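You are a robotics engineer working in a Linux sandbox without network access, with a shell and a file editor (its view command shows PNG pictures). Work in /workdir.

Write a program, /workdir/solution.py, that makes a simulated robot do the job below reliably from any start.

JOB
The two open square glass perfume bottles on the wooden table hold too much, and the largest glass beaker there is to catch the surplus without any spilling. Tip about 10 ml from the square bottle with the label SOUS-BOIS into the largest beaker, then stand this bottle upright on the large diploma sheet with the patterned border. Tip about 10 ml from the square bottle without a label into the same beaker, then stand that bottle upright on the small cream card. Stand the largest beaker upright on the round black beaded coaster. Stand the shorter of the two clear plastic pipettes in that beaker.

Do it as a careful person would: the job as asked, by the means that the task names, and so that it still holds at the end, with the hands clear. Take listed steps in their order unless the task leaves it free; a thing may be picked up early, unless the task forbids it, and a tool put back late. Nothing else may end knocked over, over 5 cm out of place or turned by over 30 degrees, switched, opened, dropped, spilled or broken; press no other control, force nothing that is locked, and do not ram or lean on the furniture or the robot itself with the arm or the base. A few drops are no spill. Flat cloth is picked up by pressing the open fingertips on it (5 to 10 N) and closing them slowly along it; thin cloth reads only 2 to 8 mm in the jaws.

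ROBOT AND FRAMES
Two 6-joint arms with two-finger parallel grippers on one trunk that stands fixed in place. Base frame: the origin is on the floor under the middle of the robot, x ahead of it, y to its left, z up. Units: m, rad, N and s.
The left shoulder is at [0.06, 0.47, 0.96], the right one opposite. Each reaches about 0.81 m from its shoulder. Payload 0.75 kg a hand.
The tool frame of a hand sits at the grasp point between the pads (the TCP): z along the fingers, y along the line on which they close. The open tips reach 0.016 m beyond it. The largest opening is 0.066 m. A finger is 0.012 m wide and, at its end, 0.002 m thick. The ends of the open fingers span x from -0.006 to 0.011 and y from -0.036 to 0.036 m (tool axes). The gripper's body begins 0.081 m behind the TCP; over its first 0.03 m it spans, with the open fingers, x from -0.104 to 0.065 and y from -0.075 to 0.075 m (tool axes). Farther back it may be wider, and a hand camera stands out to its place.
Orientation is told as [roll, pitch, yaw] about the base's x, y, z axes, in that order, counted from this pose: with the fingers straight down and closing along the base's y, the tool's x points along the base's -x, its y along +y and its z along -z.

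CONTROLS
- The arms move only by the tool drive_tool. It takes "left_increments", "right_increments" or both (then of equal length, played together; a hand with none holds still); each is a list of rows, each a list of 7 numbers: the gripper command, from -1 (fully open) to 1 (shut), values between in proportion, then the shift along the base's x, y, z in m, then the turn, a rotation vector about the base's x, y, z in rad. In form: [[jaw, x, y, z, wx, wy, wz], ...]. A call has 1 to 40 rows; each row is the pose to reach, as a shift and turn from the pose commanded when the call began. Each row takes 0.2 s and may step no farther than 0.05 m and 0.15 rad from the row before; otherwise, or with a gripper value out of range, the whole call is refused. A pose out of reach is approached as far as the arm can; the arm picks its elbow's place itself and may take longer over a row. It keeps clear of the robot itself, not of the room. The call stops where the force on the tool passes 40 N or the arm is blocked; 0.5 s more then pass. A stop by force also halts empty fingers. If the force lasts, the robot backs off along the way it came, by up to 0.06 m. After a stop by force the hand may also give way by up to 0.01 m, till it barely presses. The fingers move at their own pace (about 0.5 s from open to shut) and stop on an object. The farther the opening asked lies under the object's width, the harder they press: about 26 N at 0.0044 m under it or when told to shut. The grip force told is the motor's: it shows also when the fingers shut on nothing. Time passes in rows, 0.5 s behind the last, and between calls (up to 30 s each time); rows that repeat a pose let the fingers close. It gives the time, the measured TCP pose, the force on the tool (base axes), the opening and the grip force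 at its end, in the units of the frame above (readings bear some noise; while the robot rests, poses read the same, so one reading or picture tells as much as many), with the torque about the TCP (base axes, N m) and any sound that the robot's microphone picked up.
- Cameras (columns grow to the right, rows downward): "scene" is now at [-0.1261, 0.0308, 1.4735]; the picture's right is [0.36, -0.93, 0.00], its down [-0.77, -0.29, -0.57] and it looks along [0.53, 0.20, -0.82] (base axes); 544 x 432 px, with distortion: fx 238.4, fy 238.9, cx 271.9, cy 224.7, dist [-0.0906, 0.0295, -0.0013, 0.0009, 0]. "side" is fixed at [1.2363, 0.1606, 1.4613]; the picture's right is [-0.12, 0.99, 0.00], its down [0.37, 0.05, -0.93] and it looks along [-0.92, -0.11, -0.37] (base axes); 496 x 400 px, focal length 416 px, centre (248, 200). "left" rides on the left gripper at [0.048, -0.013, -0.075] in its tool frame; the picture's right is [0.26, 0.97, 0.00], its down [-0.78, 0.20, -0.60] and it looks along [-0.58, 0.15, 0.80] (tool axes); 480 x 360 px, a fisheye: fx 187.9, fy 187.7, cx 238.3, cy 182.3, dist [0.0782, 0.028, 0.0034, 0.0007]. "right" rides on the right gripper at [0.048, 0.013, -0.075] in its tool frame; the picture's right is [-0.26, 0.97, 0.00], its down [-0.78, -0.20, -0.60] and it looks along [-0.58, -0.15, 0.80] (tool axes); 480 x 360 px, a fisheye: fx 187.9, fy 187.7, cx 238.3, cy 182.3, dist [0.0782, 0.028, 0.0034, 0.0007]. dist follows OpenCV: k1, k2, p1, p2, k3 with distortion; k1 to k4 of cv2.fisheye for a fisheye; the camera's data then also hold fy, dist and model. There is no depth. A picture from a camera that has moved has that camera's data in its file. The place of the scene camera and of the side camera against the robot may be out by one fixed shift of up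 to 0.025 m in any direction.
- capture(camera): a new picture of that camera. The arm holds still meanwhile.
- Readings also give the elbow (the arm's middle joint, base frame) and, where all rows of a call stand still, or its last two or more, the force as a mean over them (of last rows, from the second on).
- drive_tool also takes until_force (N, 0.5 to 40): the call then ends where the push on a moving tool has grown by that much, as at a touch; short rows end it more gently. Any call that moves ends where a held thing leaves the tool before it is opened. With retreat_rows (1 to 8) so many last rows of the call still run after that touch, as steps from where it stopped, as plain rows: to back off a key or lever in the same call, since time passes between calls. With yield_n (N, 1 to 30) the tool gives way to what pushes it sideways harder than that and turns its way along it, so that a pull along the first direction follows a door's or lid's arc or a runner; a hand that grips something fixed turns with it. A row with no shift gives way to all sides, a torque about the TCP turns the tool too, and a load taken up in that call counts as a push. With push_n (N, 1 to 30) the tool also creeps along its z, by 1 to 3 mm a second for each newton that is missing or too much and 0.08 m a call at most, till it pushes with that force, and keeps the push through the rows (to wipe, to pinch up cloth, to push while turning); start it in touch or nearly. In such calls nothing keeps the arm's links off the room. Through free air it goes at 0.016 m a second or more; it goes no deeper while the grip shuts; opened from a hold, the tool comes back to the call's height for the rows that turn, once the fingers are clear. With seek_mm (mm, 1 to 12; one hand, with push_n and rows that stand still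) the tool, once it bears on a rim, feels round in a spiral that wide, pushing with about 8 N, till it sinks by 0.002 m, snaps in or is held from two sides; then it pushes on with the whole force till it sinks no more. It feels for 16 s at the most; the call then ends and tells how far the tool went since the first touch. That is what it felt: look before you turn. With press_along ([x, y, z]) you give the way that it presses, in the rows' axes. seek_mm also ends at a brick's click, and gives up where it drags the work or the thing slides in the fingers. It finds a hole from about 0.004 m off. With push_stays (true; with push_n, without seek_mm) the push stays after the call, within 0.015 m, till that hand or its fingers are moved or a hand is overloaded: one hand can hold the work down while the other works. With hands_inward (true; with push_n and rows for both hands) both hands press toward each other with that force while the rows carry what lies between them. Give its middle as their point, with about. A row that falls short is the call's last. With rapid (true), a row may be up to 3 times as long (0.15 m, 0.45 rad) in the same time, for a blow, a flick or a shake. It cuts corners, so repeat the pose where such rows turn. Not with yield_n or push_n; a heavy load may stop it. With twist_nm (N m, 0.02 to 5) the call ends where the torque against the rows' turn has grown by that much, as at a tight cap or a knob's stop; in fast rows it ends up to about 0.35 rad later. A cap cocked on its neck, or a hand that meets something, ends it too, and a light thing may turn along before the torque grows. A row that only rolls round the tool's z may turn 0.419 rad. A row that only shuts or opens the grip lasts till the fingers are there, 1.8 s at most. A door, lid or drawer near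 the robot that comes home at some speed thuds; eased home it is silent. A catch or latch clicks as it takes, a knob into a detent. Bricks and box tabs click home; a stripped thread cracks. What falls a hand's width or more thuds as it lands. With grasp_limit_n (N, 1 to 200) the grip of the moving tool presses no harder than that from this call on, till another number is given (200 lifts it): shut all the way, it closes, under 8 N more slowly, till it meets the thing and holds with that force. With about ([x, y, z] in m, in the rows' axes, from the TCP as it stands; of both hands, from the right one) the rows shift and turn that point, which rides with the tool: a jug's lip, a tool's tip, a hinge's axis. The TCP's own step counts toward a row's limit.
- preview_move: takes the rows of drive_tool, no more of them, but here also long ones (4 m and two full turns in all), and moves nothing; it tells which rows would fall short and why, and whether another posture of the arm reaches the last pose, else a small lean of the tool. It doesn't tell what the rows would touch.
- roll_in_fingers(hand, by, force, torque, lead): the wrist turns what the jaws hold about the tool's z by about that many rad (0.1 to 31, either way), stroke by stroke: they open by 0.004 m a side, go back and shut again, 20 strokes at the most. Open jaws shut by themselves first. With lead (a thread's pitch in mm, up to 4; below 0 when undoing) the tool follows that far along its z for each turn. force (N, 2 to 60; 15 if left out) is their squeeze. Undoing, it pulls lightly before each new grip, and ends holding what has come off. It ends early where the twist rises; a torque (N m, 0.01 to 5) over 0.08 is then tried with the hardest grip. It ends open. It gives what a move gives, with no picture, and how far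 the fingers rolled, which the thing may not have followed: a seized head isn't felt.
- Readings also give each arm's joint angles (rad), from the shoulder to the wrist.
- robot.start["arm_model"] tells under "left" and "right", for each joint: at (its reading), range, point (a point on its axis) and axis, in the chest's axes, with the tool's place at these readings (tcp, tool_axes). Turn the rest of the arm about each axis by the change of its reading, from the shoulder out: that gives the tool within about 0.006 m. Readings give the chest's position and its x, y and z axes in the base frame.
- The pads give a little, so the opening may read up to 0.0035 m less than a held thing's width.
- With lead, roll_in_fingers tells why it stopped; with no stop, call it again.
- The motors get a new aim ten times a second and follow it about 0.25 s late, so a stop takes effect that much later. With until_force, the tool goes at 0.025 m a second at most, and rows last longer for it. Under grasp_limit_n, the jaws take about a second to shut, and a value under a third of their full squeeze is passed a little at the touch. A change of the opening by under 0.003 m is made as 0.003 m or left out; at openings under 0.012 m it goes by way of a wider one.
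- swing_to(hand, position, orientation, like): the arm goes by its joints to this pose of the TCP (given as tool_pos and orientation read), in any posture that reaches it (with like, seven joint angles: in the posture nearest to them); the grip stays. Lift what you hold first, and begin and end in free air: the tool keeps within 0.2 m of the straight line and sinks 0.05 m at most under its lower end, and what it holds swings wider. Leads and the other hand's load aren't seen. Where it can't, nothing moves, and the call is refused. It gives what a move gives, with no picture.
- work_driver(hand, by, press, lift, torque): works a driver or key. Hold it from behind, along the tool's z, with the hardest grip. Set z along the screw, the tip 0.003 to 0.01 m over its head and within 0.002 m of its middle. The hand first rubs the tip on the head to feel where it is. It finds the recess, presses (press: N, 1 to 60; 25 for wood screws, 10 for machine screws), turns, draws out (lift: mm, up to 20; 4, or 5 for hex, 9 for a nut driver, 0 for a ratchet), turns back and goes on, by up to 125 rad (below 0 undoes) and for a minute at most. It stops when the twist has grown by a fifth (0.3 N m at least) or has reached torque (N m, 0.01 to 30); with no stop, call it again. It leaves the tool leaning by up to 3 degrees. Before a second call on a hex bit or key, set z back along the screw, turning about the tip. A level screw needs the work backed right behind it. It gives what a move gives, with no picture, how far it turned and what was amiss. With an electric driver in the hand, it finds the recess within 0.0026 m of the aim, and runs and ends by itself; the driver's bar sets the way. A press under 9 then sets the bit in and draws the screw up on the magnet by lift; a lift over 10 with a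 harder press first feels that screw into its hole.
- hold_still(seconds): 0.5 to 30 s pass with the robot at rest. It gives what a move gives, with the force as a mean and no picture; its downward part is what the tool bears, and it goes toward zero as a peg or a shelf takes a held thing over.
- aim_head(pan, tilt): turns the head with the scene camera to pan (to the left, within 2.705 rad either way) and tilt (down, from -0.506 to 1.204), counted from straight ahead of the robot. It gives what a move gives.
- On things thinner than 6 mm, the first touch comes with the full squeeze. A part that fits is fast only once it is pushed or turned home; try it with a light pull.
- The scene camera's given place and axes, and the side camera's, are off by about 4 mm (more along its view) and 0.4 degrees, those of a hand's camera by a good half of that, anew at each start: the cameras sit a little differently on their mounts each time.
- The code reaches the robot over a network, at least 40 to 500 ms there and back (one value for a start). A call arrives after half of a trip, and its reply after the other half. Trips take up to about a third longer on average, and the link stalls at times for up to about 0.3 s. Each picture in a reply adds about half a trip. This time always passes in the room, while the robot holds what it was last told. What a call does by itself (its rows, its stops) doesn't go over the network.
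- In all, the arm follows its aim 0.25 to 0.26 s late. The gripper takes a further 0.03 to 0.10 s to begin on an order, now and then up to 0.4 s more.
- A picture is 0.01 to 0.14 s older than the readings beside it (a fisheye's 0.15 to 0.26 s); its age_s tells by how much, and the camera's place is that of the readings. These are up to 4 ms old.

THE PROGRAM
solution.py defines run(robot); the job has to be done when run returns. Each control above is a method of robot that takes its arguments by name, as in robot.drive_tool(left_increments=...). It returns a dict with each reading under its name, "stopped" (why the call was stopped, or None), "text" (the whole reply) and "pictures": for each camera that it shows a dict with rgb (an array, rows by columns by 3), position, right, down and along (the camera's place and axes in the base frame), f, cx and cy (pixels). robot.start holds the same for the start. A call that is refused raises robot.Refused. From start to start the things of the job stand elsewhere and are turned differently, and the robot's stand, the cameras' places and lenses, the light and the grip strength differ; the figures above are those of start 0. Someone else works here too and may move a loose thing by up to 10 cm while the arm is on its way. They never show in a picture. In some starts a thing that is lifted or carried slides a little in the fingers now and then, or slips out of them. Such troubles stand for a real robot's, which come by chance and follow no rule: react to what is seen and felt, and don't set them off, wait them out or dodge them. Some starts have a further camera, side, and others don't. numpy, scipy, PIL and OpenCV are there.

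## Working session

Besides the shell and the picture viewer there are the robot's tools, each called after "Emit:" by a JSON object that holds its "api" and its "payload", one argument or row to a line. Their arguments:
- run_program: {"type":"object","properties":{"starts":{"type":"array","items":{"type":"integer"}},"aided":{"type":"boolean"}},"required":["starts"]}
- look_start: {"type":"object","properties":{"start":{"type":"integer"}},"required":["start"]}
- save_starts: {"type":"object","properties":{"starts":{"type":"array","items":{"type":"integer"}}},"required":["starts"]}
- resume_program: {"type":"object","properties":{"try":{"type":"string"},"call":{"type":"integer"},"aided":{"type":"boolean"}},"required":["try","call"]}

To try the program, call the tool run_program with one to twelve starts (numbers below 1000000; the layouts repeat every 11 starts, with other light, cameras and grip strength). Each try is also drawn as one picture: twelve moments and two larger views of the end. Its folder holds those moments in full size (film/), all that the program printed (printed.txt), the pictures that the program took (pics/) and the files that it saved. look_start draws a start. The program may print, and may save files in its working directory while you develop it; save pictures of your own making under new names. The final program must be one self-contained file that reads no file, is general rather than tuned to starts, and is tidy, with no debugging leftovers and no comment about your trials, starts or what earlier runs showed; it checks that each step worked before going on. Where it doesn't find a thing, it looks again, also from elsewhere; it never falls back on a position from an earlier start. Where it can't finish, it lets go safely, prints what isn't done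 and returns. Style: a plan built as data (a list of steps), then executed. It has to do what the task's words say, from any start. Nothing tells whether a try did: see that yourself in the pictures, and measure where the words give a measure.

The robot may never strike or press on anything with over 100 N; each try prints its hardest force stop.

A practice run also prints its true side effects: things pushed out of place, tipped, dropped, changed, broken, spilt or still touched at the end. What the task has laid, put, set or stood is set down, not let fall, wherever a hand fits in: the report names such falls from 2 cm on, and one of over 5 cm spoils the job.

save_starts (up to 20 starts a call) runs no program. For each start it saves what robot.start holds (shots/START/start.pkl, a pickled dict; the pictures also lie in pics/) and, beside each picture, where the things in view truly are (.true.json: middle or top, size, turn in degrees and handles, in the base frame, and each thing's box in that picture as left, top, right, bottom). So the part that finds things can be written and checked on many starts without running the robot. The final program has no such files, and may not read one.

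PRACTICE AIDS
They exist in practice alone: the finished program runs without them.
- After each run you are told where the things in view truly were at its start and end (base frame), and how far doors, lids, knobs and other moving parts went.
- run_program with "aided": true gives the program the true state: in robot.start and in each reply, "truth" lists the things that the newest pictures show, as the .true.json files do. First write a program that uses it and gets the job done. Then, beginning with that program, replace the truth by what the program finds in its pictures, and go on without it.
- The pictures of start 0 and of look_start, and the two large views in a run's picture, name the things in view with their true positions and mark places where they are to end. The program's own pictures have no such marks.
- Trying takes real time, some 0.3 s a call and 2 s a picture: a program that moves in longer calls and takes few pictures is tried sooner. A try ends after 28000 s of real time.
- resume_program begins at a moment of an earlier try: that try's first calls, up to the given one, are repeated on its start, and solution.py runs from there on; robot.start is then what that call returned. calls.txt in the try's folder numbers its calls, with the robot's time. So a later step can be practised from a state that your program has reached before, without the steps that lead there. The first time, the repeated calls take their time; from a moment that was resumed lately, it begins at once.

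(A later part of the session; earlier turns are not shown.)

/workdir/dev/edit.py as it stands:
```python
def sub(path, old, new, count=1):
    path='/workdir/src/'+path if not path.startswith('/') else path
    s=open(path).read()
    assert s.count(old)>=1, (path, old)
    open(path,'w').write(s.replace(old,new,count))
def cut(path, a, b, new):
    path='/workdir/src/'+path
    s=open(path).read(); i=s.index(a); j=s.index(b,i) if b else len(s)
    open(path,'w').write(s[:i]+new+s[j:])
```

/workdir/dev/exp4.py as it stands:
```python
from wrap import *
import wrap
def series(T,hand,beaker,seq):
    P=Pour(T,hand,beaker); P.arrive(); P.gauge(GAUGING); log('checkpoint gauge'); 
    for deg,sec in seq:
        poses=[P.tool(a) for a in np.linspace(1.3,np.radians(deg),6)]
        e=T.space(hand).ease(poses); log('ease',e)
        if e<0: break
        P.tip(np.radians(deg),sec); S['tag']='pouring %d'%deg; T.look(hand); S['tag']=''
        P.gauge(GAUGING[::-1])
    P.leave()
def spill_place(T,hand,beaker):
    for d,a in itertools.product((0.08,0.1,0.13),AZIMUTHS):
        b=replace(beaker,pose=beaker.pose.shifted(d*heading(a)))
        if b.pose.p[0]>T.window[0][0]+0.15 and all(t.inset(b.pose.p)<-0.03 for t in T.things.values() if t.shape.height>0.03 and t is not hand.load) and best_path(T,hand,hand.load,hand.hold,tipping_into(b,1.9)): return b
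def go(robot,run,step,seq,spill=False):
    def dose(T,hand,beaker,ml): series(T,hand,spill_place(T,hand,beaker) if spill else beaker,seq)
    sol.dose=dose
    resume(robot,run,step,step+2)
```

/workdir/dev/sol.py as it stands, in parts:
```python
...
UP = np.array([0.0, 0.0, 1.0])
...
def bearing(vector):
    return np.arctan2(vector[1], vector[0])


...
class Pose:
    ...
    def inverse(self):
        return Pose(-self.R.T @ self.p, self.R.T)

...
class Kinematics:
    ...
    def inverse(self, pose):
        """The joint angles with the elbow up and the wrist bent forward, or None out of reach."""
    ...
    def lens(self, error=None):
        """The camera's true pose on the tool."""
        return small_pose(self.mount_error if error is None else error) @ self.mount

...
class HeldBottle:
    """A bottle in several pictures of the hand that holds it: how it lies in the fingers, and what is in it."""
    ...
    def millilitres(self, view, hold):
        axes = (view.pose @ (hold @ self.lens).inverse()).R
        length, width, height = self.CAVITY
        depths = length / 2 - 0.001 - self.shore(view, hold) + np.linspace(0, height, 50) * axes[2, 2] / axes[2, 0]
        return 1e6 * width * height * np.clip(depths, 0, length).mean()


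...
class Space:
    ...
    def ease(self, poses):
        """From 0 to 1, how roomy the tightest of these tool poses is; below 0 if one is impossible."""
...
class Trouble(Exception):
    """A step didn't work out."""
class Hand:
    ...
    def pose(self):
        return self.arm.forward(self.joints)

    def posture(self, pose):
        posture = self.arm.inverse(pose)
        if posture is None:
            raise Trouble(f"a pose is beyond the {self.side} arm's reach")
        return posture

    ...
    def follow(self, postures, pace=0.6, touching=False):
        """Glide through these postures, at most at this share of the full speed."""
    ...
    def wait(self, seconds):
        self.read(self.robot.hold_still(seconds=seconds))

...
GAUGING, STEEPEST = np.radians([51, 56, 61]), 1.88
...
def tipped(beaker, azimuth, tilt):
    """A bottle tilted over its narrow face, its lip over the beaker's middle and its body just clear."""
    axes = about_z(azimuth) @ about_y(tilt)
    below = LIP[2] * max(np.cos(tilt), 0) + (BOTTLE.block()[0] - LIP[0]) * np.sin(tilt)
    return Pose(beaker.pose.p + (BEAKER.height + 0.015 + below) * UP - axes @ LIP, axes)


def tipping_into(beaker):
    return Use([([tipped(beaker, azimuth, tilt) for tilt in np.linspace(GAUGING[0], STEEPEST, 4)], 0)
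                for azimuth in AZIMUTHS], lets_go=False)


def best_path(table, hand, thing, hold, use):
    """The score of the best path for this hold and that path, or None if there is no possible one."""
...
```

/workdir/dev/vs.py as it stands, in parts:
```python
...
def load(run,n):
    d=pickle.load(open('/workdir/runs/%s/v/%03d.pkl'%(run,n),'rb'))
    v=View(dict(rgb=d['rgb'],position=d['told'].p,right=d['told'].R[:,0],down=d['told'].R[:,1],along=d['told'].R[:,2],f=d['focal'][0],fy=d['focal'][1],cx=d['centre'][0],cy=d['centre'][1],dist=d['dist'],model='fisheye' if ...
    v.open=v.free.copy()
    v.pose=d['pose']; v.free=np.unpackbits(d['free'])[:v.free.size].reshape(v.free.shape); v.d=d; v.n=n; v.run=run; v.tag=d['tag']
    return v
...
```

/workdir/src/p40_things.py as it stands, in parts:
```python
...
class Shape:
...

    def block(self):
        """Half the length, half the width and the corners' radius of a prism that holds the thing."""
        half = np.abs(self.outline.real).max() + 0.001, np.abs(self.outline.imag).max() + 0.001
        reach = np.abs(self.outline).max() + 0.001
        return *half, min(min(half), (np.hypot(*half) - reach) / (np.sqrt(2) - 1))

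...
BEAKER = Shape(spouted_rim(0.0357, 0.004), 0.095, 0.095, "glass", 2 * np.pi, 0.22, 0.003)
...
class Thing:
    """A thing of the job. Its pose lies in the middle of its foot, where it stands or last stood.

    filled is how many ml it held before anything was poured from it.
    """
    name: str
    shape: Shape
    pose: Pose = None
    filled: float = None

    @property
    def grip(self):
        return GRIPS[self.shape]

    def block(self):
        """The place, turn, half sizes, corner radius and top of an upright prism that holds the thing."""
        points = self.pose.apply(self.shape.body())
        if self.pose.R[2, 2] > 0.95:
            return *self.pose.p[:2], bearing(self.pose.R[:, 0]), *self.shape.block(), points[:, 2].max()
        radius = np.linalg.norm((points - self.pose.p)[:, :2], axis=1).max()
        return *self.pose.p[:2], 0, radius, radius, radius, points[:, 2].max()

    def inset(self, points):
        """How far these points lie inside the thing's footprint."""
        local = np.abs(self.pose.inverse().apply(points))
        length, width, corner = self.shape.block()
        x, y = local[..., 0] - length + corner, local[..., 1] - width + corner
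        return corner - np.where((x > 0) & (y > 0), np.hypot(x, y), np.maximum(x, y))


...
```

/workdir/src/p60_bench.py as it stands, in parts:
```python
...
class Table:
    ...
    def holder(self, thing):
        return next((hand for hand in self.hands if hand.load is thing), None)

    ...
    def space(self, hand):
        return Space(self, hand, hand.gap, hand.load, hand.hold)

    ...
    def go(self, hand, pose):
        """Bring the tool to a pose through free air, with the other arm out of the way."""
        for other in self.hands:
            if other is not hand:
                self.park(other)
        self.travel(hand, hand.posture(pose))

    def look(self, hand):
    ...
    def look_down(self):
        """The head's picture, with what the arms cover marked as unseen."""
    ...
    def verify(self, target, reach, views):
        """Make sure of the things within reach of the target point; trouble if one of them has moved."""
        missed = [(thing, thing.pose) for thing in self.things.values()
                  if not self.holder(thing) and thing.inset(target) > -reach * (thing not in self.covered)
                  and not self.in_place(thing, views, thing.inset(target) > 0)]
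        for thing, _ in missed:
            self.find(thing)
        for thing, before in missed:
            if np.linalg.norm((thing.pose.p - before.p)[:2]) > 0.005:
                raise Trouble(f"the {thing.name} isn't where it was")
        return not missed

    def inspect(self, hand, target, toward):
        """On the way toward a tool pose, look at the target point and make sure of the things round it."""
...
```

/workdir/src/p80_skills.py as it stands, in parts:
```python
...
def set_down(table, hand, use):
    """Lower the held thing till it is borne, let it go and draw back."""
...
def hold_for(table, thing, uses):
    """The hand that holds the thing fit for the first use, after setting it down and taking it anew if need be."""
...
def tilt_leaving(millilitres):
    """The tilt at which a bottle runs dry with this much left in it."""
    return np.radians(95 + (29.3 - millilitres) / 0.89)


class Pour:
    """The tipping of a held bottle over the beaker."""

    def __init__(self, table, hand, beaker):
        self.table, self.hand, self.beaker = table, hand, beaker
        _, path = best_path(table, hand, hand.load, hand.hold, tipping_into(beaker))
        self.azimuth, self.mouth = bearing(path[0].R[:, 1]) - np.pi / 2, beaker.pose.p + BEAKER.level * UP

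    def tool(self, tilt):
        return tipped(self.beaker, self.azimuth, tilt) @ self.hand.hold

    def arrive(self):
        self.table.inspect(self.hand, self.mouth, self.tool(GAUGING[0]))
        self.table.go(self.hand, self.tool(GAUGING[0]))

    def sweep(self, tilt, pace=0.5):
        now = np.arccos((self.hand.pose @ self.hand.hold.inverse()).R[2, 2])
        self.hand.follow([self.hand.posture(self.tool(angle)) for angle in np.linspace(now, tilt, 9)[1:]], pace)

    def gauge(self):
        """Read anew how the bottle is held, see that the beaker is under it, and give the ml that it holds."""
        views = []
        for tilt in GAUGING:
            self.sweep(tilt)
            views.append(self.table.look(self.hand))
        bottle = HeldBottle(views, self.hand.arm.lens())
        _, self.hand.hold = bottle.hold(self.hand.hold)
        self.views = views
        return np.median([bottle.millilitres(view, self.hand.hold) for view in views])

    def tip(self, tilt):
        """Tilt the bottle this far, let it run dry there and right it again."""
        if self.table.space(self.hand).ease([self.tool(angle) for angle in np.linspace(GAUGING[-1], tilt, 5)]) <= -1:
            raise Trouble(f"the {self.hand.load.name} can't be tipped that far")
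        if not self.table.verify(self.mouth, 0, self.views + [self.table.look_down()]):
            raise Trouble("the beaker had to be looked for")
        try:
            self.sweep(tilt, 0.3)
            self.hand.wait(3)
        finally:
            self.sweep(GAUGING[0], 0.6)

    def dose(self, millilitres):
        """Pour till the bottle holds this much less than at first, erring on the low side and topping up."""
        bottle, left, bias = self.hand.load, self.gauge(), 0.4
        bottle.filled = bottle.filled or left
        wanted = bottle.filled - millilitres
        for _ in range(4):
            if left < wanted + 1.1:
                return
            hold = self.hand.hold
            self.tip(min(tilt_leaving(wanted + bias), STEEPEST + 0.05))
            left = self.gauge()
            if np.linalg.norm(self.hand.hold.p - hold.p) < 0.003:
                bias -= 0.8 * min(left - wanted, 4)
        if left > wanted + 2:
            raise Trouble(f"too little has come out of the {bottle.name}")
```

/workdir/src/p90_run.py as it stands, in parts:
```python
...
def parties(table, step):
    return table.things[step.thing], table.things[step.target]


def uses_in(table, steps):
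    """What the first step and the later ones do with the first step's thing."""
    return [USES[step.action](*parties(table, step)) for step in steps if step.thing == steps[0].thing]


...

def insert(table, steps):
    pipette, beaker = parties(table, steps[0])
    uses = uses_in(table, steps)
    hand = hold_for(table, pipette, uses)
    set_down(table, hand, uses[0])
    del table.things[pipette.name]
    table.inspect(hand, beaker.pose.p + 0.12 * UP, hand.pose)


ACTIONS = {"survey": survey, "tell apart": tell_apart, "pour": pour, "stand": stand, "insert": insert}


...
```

```bash
cd /workdir/dev; python - <<'E'
from edit import *
cut('p80_skills.py','class Pour:',None,'''class Pour:
    """The tipping of a held bottle over the beaker."""

    def __init__(self, table, hand, beaker):
        self.table, self.hand, self.beaker, self.views = table, hand, beaker, []
        _, path = best_path(table, hand, hand.load, hand.hold, tipping_into(beaker))
        self.azimuth, self.mouth = bearing(path[0].R[:, 1]) - np.pi / 2, beaker.pose.p + BEAKER.level * UP

    def tool(self, tilt):
        return tipped(self.beaker, self.azimuth, tilt) @ self.hand.hold

    def arrive(self):
        self.table.inspect(self.hand, self.mouth, self.tool(GAUGING[0]))
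        self.table.go(self.hand, self.tool(GAUGING[0]))

    def sweep(self, tilt, pace=0.5):
        now = np.arccos((self.hand.pose @ self.hand.hold.inverse()).R[2, 2])
        self.hand.follow([self.hand.posture(self.tool(angle)) for angle in np.linspace(now, tilt, 9)[1:]], pace)

    def gauge(self):
        """Read anew how the bottle is held, and give the ml that it holds."""
        self.views = []
        for tilt in GAUGING:
            self.sweep(tilt)
            self.views.append(self.table.look(self.hand))
        bottle = HeldBottle(self.views, self.hand.arm.lens())
        _, self.hand.hold = bottle.hold(self.hand.hold)
        return np.median([bottle.millilitres(view, self.hand.hold) for view in self.views])

    def tip(self, tilt):
        """With the beaker seen in its place, tilt the bottle this far, let it run dry there and right it."""
        if not self.table.verify(self.mouth, 0, self.views + [self.table.look_down()]):
            self.table.go(self.hand, self.tool(GAUGING[0]))
        if self.table.space(self.hand).ease([self.tool(angle) for angle in np.linspace(GAUGING[0], tilt, 4)]) < -0.2:
            raise Trouble(f"the {self.hand.load.name} can't be tipped far enough")
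        try:
            self.sweep(tilt, 0.3)
            self.hand.wait(3)
        finally:
            self.sweep(GAUGING[0], 0.6)

    def dose(self, millilitres):
        """Pour till the bottle holds this much less than at first, erring on the low side and topping up."""
        bottle, left, bias = self.hand.load, self.gauge(), 0.4
        bottle.filled = bottle.filled or left
        wanted = bottle.filled - millilitres
        for _ in range(4):
            if left < wanted + 1.1:
                return
            hold = self.hand.hold
            self.tip(min(tilt_leaving(wanted + bias), STEEPEST))
            left = self.gauge()
            if np.linalg.norm(self.hand.hold.p - hold.p) < 0.003:
                bias -= 0.8 * min(left - wanted, 4)
        if left > wanted + 2:
            raise Trouble(f"too little has come out of the {bottle.name}")
''')
sub('p60_bench.py','''                  if not self.holder(thing) and thing.inset(target) > -reach * (thing not in self.covered)
''','''                  if thing.upright and not self.holder(thing)
                  and thing.inset(target) > -reach * (thing not in self.covered)
''')
sub('p40_things.py','''    def block(self):
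        """The place, turn''','''    @property
    def upright(self):
        return self.pose.R[2, 2] > 0.95

    def block(self):
        """The place, turn''')
sub('p40_things.py','if self.pose.R[2, 2] > 0.95:\n            return *','if self.upright:\n            return *')
cut('p90_run.py','def insert(','ACTIONS =','''def insert(table, steps):
    pipette, beaker = parties(table, steps[0])
    hand = min(table.hands, key=lambda hand: np.linalg.norm(hand.pose.p - beaker.pose.p))
    if pipette.upright:
        uses = uses_in(table, steps)
        hand = hold_for(table, pipette, uses)
        set_down(table, hand, uses[0])
    table.inspect(hand, beaker.pose.p + 0.12 * UP, hand.pose)


''')
E
python build.py; cat t_plan3.py | head -30
```

```text
from fake import *
def code(a,S,P):
    q=a.inverse(P)
    if q is None or q[2]-a.crook<0.34: return 'r'
    if a.comfort(q)<0.04: return str(np.argmin(np.minimum(q-a.low,a.high-q))) if np.minimum(q-a.low,a.high-q).min()<0.04 else ('w' if q[4]<0.2 else 'f')
    return '#' if S.margin(q)>0.003 else 'm'
for s,n in ((3,'A'),(6,'A'),(2,'B'),(1,'B')):
  T=fake(s); th=T.things; t=th[n]
  print(s,n,[(k,v.pose.p[:2],round(np.degrees(bearing(v.pose.R[:,0])))) for k,v in th.items() if k in 'AB coaster'])
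  for h in T.hands:
    for turn in (0,np.pi):
        row=[]
        for hold,_ in t.grip.holds:
            S=Space(T,h,0.06,touching=[t]); tool=Pose(t.pose.p,t.pose.R@about_z(turn))@hold
            row.append(''.join(code(h.arm,S,P) for P in [tool.backed(0.07), tool, tool.shifted(LIFT * UP)]))
        print(h.side,round(turn),' '.join(row))
```

```bash
cd /workdir; ls; ls src dev; wc -l src/*.py; cat solution.py
```

```text
dev
pics
runs
shots
solution.py
src
start0
view
dev:
__pycache__
build.py
cache
cam.py
common.py
ds.py
edit.py
exp1.py
exp2.py
exp3.py
exp4.py
fake.py
held.py
held2.py
kin.py
reg.py
sol.py
t_avg.py
t_cal.py
t_cal2.py
t_det.py
t_face.py
t_face2.py
t_floor.py
t_fric.py
t_geo.py
t_held.py
t_held2.py
t_held3.py
t_held4.py
t_held5.py
t_hull.py
t_lab.py
t_lab2.py
t_lab3.py
t_mod2.py
t_mod3.py
t_model.py
t_plan.py
t_plan2.py
t_plan3.py
t_plan4.py
t_pres.py
t_prof.py
t_raw.py
t_reg.py
t_reg2.py
t_show.py
t_strip.py
t_tune.py
t_tune2.py
t_z.py
vs.py
wrap.py

src:
p00_head.py
p10_geom.py
p20_arm.py
p30_view.py
p35_calib.py
p40_things.py
p42_held.py
p45_hull.py
p50_hand.py
p60_bench.py
p70_ways.py
p80_skills.py
p90_run.py
   20 src/p00_head.py
   78 src/p10_geom.py
   67 src/p20_arm.py
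   77 src/p30_view.py
  159 src/p35_calib.py
  236 src/p40_things.py
   98 src/p42_held.py
  123 src/p45_hull.py
  105 src/p50_hand.py
  213 src/p60_bench.py
  132 src/p70_ways.py
  161 src/p80_skills.py
  122 src/p90_run.py
 1591 total
import sys; sys.path.insert(0,'/workdir/dev')
import exp4
def run(robot): exp4.go(robot,'008_start3',0,[(92,4),(96,1),(96,4),(96,10),(100,4),(104,4),(108,4),(112,4)])
```

```bash
cd /workdir/src; cat p00_head.py p10_geom.py p20_arm.py
```

```text
"""Decant two perfume bottles into a beaker, then put bottles, beaker and pipette in their places.

The hands first survey the table. Matching the wood grain between their pictures and the head's
gives the table's height and each arm's joint offsets. Things are then found by fitting their
outlines to several pictures, and the amount poured is read from the level in the held bottle.
"""
import heapq
import itertools
import math
from dataclasses import dataclass, replace

import cv2
import numpy as np
from scipy.ndimage import gaussian_filter1d
from scipy.signal import fftconvolve
from scipy.spatial.transform import Rotation

SIDES = ("left", "right")
UP = np.array([0.0, 0.0, 1.0])
AZIMUTHS = np.radians(np.arange(0, 360, 15))


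# ---------------------------------------------------------------- geometry

def rot(vector):
    return cv2.Rodrigues(np.asarray(vector, float))[0]


def about_y(angle):
    c, s = math.cos(angle), math.sin(angle)
    return np.array([[c, 0, s], [0, 1, 0], [-s, 0, c]])


def about_z(angle):
    c, s = math.cos(angle), math.sin(angle)
    return np.array([[c, -s, 0], [s, c, 0], [0, 0, 1]])


def rotvec(matrix):
    return Rotation.from_matrix(matrix).as_rotvec()


def unit(vector):
    return vector / np.linalg.norm(vector, axis=-1, keepdims=True)


def wrap(angle, period=2 * np.pi):
    return (angle + period / 2) % period - period / 2


def heading(angle):
    return np.array([np.cos(angle), np.sin(angle), 0.0])


def bearing(vector):
    return np.arctan2(vector[1], vector[0])


def blur(image, sigma):
    return cv2.GaussianBlur(image, (0, 0), sigma)


@dataclass(frozen=True)
class Pose:
    """A rigid frame: its origin p and its axes as the columns of R."""
    p: np.ndarray
    R: np.ndarray

    def __matmul__(self, other):
        return Pose(self.p + self.R @ other.p, self.R @ other.R)

    def inverse(self):
        return Pose(-self.R.T @ self.p, self.R.T)

    def apply(self, points):
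        return np.asarray(points) @ self.R.T + self.p

    def shifted(self, shift):
        return Pose(self.p + shift, self.R)

    def backed(self, distance):
        return self.shifted(-distance * self.R[:, 2])

    def nudged(self, step):
        """Shifted by step[:3] and turned about its origin by step[3:], in the outer axes."""
        return Pose(self.p + step[:3], rot(step[3:6]) @ self.R)

    def offset_from(self, other):
        return np.r_[self.p - other.p, rotvec(self.R @ other.R.T)]


def small_pose(step):
    return Pose(np.array(step[:3], float), rot(step[3:6]))


def hand_axes(azimuth, pitch):
    """Tool axes for fingers that point along azimuth, pitch below level, and close sideways."""
    return about_z(azimuth) @ about_y(pitch + np.pi / 2)


# ---------------------------------------------------------------- arms

class Kinematics:
    """A six-joint arm with a spherical wrist, with the offsets of its joints and of its camera."""

    def __init__(self, start, side):
        model = start["arm_model"][side]
        used = [i for i, axis in enumerate(model["axis"]) if np.any(axis)]
        point, axis, at = (np.array(model[key], float)[used] for key in ("point", "axis", "at"))
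        upper, fore, tool = point[2] - point[1], point[4] - point[2], np.array(model["tcp"]) - point[4]
        self.shoulder = point[1] + start["chest position"]
        self.upper, self.fore, self.tool = (float(np.linalg.norm(link)) for link in (upper, fore, tool))
        sign = np.sign([axis[0] @ UP, 1, 1, axis[3] @ fore, 1, axis[5] @ tool])
        self.crook = np.arctan2(upper @ heading(sign[0] * at[0]), upper[2]) - at[1]
        self.low, self.high = np.sort(np.array(model["range"])[used] * sign[:, None]).T
        self.mount = told_pose(start, side).inverse() @ picture_pose(start["pictures"][side])
        self.offsets, self.mount_error = np.zeros(6), np.zeros(6)

    def chain(self, q):
        """The elbow's place and the tool's pose at the joint angles q."""
        waist = about_z(q[0])
        elbow = self.shoulder + self.upper * waist @ about_y(q[1] + self.crook)[:, 2]
        forearm = waist @ about_y(q[1] + q[2])
        axes = forearm @ about_z(q[3]) @ about_y(q[4]) @ about_z(q[5])
        return elbow, Pose(elbow + self.fore * forearm[:, 2] + self.tool * axes[:, 2], axes)

    def forward(self, q):
        return self.chain(q)[1]

    def inverse(self, pose):
        """The joint angles with the elbow up and the wrist bent forward, or None out of reach."""
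        x, y, z = pose.p - self.tool * pose.R[:, 2] - self.shoulder
        cosine = (x * x + y * y + z * z - self.upper ** 2 - self.fore ** 2) / (2 * self.upper * self.fore)
        if abs(cosine) >= 1:
            return None
        bend, waist = math.acos(cosine), math.atan2(y, x)
        lean = (math.atan2(math.hypot(x, y), z)
                - math.atan2(self.fore * math.sin(bend), self.upper + self.fore * cosine))
        m = (about_z(waist) @ about_y(lean + bend)).T @ pose.R
        return np.array([waist, lean - self.crook, bend + self.crook, math.atan2(m[1, 2], m[0, 2]),
                         math.atan2(math.hypot(m[0, 2], m[1, 2]), m[2, 2]), math.atan2(m[2, 1], -m[2, 0])])

    def comfort(self, q):
        """How far, in rad, the joints are from their ends, a straight elbow and a straight wrist."""
        return min((q - self.low).min(), (self.high - q).min(), q[2] - self.crook - 0.3, q[4] - 0.15,
                   2.1 - abs(q[3]))

    def lens(self, error=None):
        """The camera's true pose on the tool."""
        return small_pose(self.mount_error if error is None else error) @ self.mount

    def camera(self, readings, errors=None):
        """The camera's true pose at these joint readings."""
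        errors = np.r_[self.offsets, self.mount_error] if errors is None else errors
        return self.forward(readings + errors[:6]) @ self.lens(errors[6:])


def picture_pose(picture):
    u, _, vt = np.linalg.svd(np.c_[picture["right"], picture["down"], picture["along"]])
    return Pose(np.array(picture["position"], float), u @ vt)


def told_pose(reply, side):
    axes = Rotation.from_euler("xyz", reply[side + "_orientation"]).as_matrix() @ hand_axes(0, np.pi / 2)
    return Pose(np.array(reply[side + "_tool_pos"], float), axes)
```

```bash
cd /workdir/src; cat p30_view.py p35_calib.py
```

```text
# ---------------------------------------------------------------- pictures

class View:
    """One picture, its lens and the best known pose of its camera."""

    def __init__(self, picture, arm=None):
        self.rgb, self.arm = np.ascontiguousarray(picture["rgb"]), arm
        self.told = self.pose = picture_pose(picture)
        if arm:
            self.readings = arm.inverse(self.told @ arm.mount.inverse())
            self.pose = arm.camera(self.readings)
        self.focal = [float(picture["f"]), float(picture.get("fy", picture["f"]))]
        self.centre = [float(picture["cx"]), float(picture["cy"])]
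        self.dist = [float(k) for k in picture.get("dist", [0] * 5)]
        self.fisheye = picture.get("model") == "fisheye"
        self.channels = np.log(self.rgb.astype(np.float32) + 8)
        self.light, self.pale = self.channels.mean(-1), self.channels[..., 2] - self.channels[..., 0]
        self.free = np.pad(np.ones(np.subtract(self.light.shape, 4), np.uint8), 2)
        if self.fisheye:
            rows, columns = np.indices(self.light.shape)
            self.free[np.hypot(columns - self.centre[0], rows - self.centre[1]) > 0.48 * columns.shape[1]] = 0

    def pixels(self, local):
        x, y, z = np.moveaxis(local, -1, 0)
        k = self.dist
        if self.fisheye:
            r = np.hypot(x, y) + 1e-9
            t = np.minimum(np.arctan2(r, z), 1.45)
            s = t * t
            gain = t * (1 + s * (k[0] + s * (k[1] + s * (k[2] + s * k[3])))) / r
            x, y = x * gain, y * gain
        else:
            x, y = x / np.maximum(z, 1e-3), y / np.maximum(z, 1e-3)
            s = np.minimum(x * x + y * y, 4)
            gain = 1 + s * (k[0] + s * (k[1] + s * k[4]))
            x, y = (x * gain + 2 * k[2] * x * y + k[3] * (s + 2 * x * x),
                    y * gain + 2 * k[3] * x * y + k[2] * (s + 2 * y * y))
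        return np.stack([x * self.focal[0] + self.centre[0], y * self.focal[1] + self.centre[1]], -1)

    def local(self, points):
        points = np.asarray(points)
        return (points - self.pose.p.astype(points.dtype)) @ self.pose.R.astype(points.dtype)

    def project(self, points):
        return self.pixels(self.local(points)).astype(np.float32)

    def footprint(self, points, height):
        """The size on the level plane at this height that one pixel covers at the points."""
        x, y, z = np.moveaxis(points - self.pose.p.astype(np.float32), -1, 0)
        return (x * x + y * y + z * z) ** 0.75 / (self.focal[0] * max(float(self.pose.p[2] - height), 1e-3) ** 0.5)

    def hide(self, corners):
        """Mark what the convex body with these corners covers as unseen."""
        pairs = np.array(list(itertools.combinations(corners, 2)))
        edges = np.linspace(pairs[:, 0], pairs[:, 1], 9).reshape(-1, 3)
        cv2.fillConvexPoly(self.free, cv2.convexHull(np.int32(self.project(edges))), 0)


def sample(image, pixels, method=cv2.INTER_LINEAR):
    """Values of an image at an array of pixel positions, zero outside."""
    flat = np.asarray(pixels, np.float32).reshape(-1, 2)
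    padded = np.pad(flat, ((0, -len(flat) % 512), (0, 0))).reshape(-1, 512, 2)
    values = cv2.remap(image, padded, None, method)
    return values.reshape(-1, *image.shape[2:])[:len(flat)].reshape(pixels.shape[:-1] + image.shape[2:])


def level_grid(low, high, z, step):
    x, y = np.meshgrid(np.arange(low[0], high[0], step), np.arange(low[1], high[1], step), indexing="ij")
    return np.stack([x, y, np.full_like(x, z)], -1).astype(np.float32)


def hit_level(pose, rays, z):
    """Where rays, given in a camera's axes, meet the level plane at height z."""
    rays = rays @ pose.R.T
    return pose.p[:2] + rays[..., :2] * (z - pose.p[2]) / np.minimum(rays[..., 2:], -1e-3)


# ---------------------------------------------------------------- locating cameras by the table's grain

class GrainMap:
    """The pattern of the table's top as seen from above, against which cameras are located."""
    STEP, HALF = 0.002, 12

    def __init__(self, low, high, z, views):
        self.low, self.high, self.z, self.grid = low, high, z, level_grid(low, high, z, self.STEP / 2)
        total = squares = weights = np.zeros(self.grid.shape[:2], np.float32)
        for view in views:
            grain, seen, footprint = self.grain(view, 0.8)
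            weight = seen / np.maximum(footprint * 500, 0.5) ** 2
            total, squares, weights = total + weight * grain, squares + (weight * grain) ** 2, weights + weight
        self.pattern = blur(total / (weights + 1e-6), 0.9)[::2, ::2]
        self.known = weights[::2, ::2] > 0
        self.agreement = (blur(total ** 2, 8) / (blur(squares, 8) + 1e-6))[::2, ::2]

    def grain(self, view, fine):
        red, blue = np.float32(view.rgb[..., 0]), view.rgb[..., 2]
        usable = np.uint8((red > 70) & (red > 0.9 * blue) & (blue < 245))
        usable = cv2.morphologyEx(usable, cv2.MORPH_CLOSE, np.ones((3, 3), np.uint8))
        usable = cv2.erode(usable, np.ones((5, 5), np.uint8)) & view.free
        pixels, footprint = view.project(self.grid), view.footprint(self.grid, self.z)
        seen = np.float32(sample(usable, pixels, cv2.INTER_NEAREST) * (footprint < 0.008))
        light, cover = sample(view.light, pixels, cv2.INTER_CUBIC), blur(seen, 5) + 1e-4
        detail = blur((light - blur(light * seen, 5) / cover) * seen, fine)
        contrast = np.sqrt(blur(detail ** 2, 5) / cover + 0.008 ** 2)
        return np.tanh(0.7 * detail / contrast) * seen, seen, footprint

    def correlate(self, view, reach, stride):
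        """For patches of the view: their places, and how well the map matches them at each shift."""
        grain, seen, _ = self.grain(view, 1.2)
        half, size = self.HALF, 2 * self.HALF + 1
        cover = cv2.blur(seen[::2, ::2] * self.known, (size, size))
        i, j = stride * np.array(np.nonzero(cover[half:-half:stride, half:-half:stride] > 0.7))
        places = self.grid[2 * (i + half), 2 * (j + half)].astype(float)
        if not len(places):
            return places, []

        def windows(image, width):
            return np.lib.stride_tricks.sliding_window_view(image, (width, width))[i, j]

        pattern, patches = np.pad(self.pattern, reach), windows(grain[::2, ::2], size)
        energy = cv2.boxFilter(pattern ** 2, -1, (size, size), normalize=False)[half:, half:] + 10
        match = fftconvolve(windows(pattern, size + 2 * reach), patches[:, ::-1, ::-1], "valid", axes=(1, 2))
        norm = windows(energy, 2 * reach + 1) * (np.sum(patches ** 2, (1, 2), keepdims=True) + 1)
        return places, match / np.sqrt(norm)

    def search_turn(self, view, reach=40):
        """Turn the view's camera, by up to 10 degrees about each axis, to where most patches agree."""
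        steps = np.radians(np.arange(-10, 10.1, 2 / 3))
        turns = Rotation.from_rotvec(list(itertools.product(steps, steps, steps[::2]))).as_matrix()
        rows, votes, eye = np.float32(turns.transpose(1, 2, 0)), np.zeros(len(turns)), np.float32(view.pose.p)
        for place, score in zip(*self.correlate(view, reach, 18)):
            score = cv2.dilate(np.maximum(score, 0) ** 2, np.ones((3, 3), np.uint8))
            ray = np.float32(place) - eye
            turned = ray @ rows
            shift = (turned[:2] * (ray[2] / np.minimum(turned[2], -1e-3)) - ray[:2, None]) / self.STEP
            i, j = np.clip(shift + (reach + 1.5), 0, 2 * reach + 2).astype(int)
            votes += np.pad(score - score.mean(), 1)[i, j]
        if votes.any():
            view.pose = Pose(view.pose.p, turns[votes.argmax()] @ view.pose.R)

    def matches(self, view, reach):
        """Places on the map, the view's rays that show them, and a weight matrix for each."""
        found = []
        for place, score in zip(*self.correlate(view, reach, 10)):
            i, j = divmod(int(score.argmax()), len(score))
            if score[i, j] < 0.35 or min(i, j) < 1 or max(i, j) >= 2 * reach:
                continue
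            n = score[i - 1:i + 2, j - 1:j + 2].astype(float)
            mixed = (n[0, 2] + n[2, 0] - n[0, 0] - n[2, 2]) / 4
            bend = np.array([[2 * n[1, 1] - n[0, 1] - n[2, 1], mixed], [mixed, 2 * n[1, 1] - n[1, 0] - n[1, 2]]])
            if bend[0, 0] > 0 and np.linalg.det(bend) > 0.005 * np.trace(bend):
                peak = np.clip(np.linalg.solve(bend, [n[2, 1] - n[0, 1], n[1, 2] - n[1, 0]]) / 2, -1, 1)
                weight = np.linalg.cholesky(bend * n[1, 1] / (1.1 - n[1, 1])).T / 0.0005
                found.append((place[:2], place - np.r_[peak + [i - reach, j - reach], 0] * self.STEP, weight))
        if len(found) < 15:
            return None
        places, seen, weights = (np.array(column) for column in zip(*found))
        return places, view.local(seen), weights

    def locate(self, view, reach, shift, turn):
        """Refine the view's pose, believed good to shift and turn; gives the matches that agree."""
        matched = self.matches(view, reach)
        if matched is None:
            return None
        places, rays, weights = matched

        def misfit(step):
            return np.einsum("nij,nj->ni", weights, hit_level(view.pose.nudged(step), rays, self.z) - places)

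        step = robust_fit(misfit, np.repeat([shift, turn], 3), (2 * reach, reach, 3, 2, 1, 1))
        agree = np.linalg.norm(misfit(step), axis=1) < 1.5
        if agree.sum() < max(15, 0.3 * len(rays)):
            return None
        view.pose = view.pose.nudged(step)
        return places[agree], rays[agree], weights[agree]


def robust_fit(misfit, spread, scales, x=None):
    """Gauss-Newton with a prior of this spread about zero; rows beyond each round's scale fade out."""
    x = np.zeros(len(spread)) if x is None else x
    for scale in scales:
        rows = misfit(x)
        slope = np.stack([misfit(x + step) - rows for step in np.diag(spread * 1e-3)], -1) * 1e3
        weight = 1 / (1 + np.sum(rows ** 2, 1) / scale ** 2)
        slope, rows = (slope * weight[:, None, None]).reshape(-1, len(x)), (rows * weight[:, None]).ravel()
        x = x - spread * np.linalg.solve(slope.T @ slope + np.eye(len(x)), slope.T @ rows + x / spread)
    return x


def calibrate(arms, head, views, low, high, z):
    """Fit the table's height, the head camera's pose and the arms' errors so that all views agree.

    Gives the map of the table, and the least share of an arm's views that then match it.
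    """
    spread = np.r_[0.03, [0.015] * 3, [0.007] * 3,
                   np.tile([0.025, 0.003, 0.003, 0.05, 0.05, 0.05] + [0.0023] * 3 + [0.004] * 3, len(arms))]

    def errors(x, arm):
        return x[7:].reshape(-1, 12)[arms.index(arm)]

    def camera(x, view):
        return view.arm.camera(view.readings, errors(x, view.arm)) if view.arm else view.told.nudged(x[1:7])

    grain, x = GrainMap(low, high, z, [head]), np.zeros(len(spread))
    for view in [head, *views]:
        view.pose = view.told
    for view in views:
        grain.search_turn(view)
        grain.locate(view, 6, 0.015, 0.03)
    for scales in (100, 30, 10, 3, 1, 0.7), (2, 1, 0.7):
        matched = {view: grain.locate(view, 4, 0.004, 0.008) for view in [head, *views]}
        matched = {view: matches for view, matches in matched.items() if matches}
        if any(sum(view.arm is arm for view in matched) < 3 for arm in arms):
            return grain, 0
        places = np.concatenate([places for places, _, _ in matched.values()])
        weights = np.concatenate([weights * min(1, 5 / len(weights) ** 0.5) for _, _, weights in matched.values()])
        cell = np.unique(places, axis=0, return_inverse=True)[1].ravel()
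        trust = np.sum(weights ** 2, (1, 2))

        def misfit(x):
            hits = np.concatenate([hit_level(camera(x, view), matches[1], z + x[0])
                                   for view, matches in matched.items()])
            middle = np.transpose([np.bincount(cell, trust * axis) / np.bincount(cell, trust) for axis in hits.T])
            return np.einsum("nij,nj->ni", weights, hits - middle[cell])

        x = robust_fit(misfit, spread, scales, x)
        for view in [head, *views]:
            view.pose = camera(x, view)
        grain = GrainMap(low, high, z + x[0], matched)
    for arm in arms:
        arm.offsets, arm.mount_error = np.split(errors(x, arm), 2)
    located = [view for view in views if grain.locate(view, 3, 0.001, 0.002)]
    share = min(np.mean([view in located for view in views if view.arm is arm]) for arm in arms)
    return GrainMap(low, high, grain.z, [head, *located]), share
```

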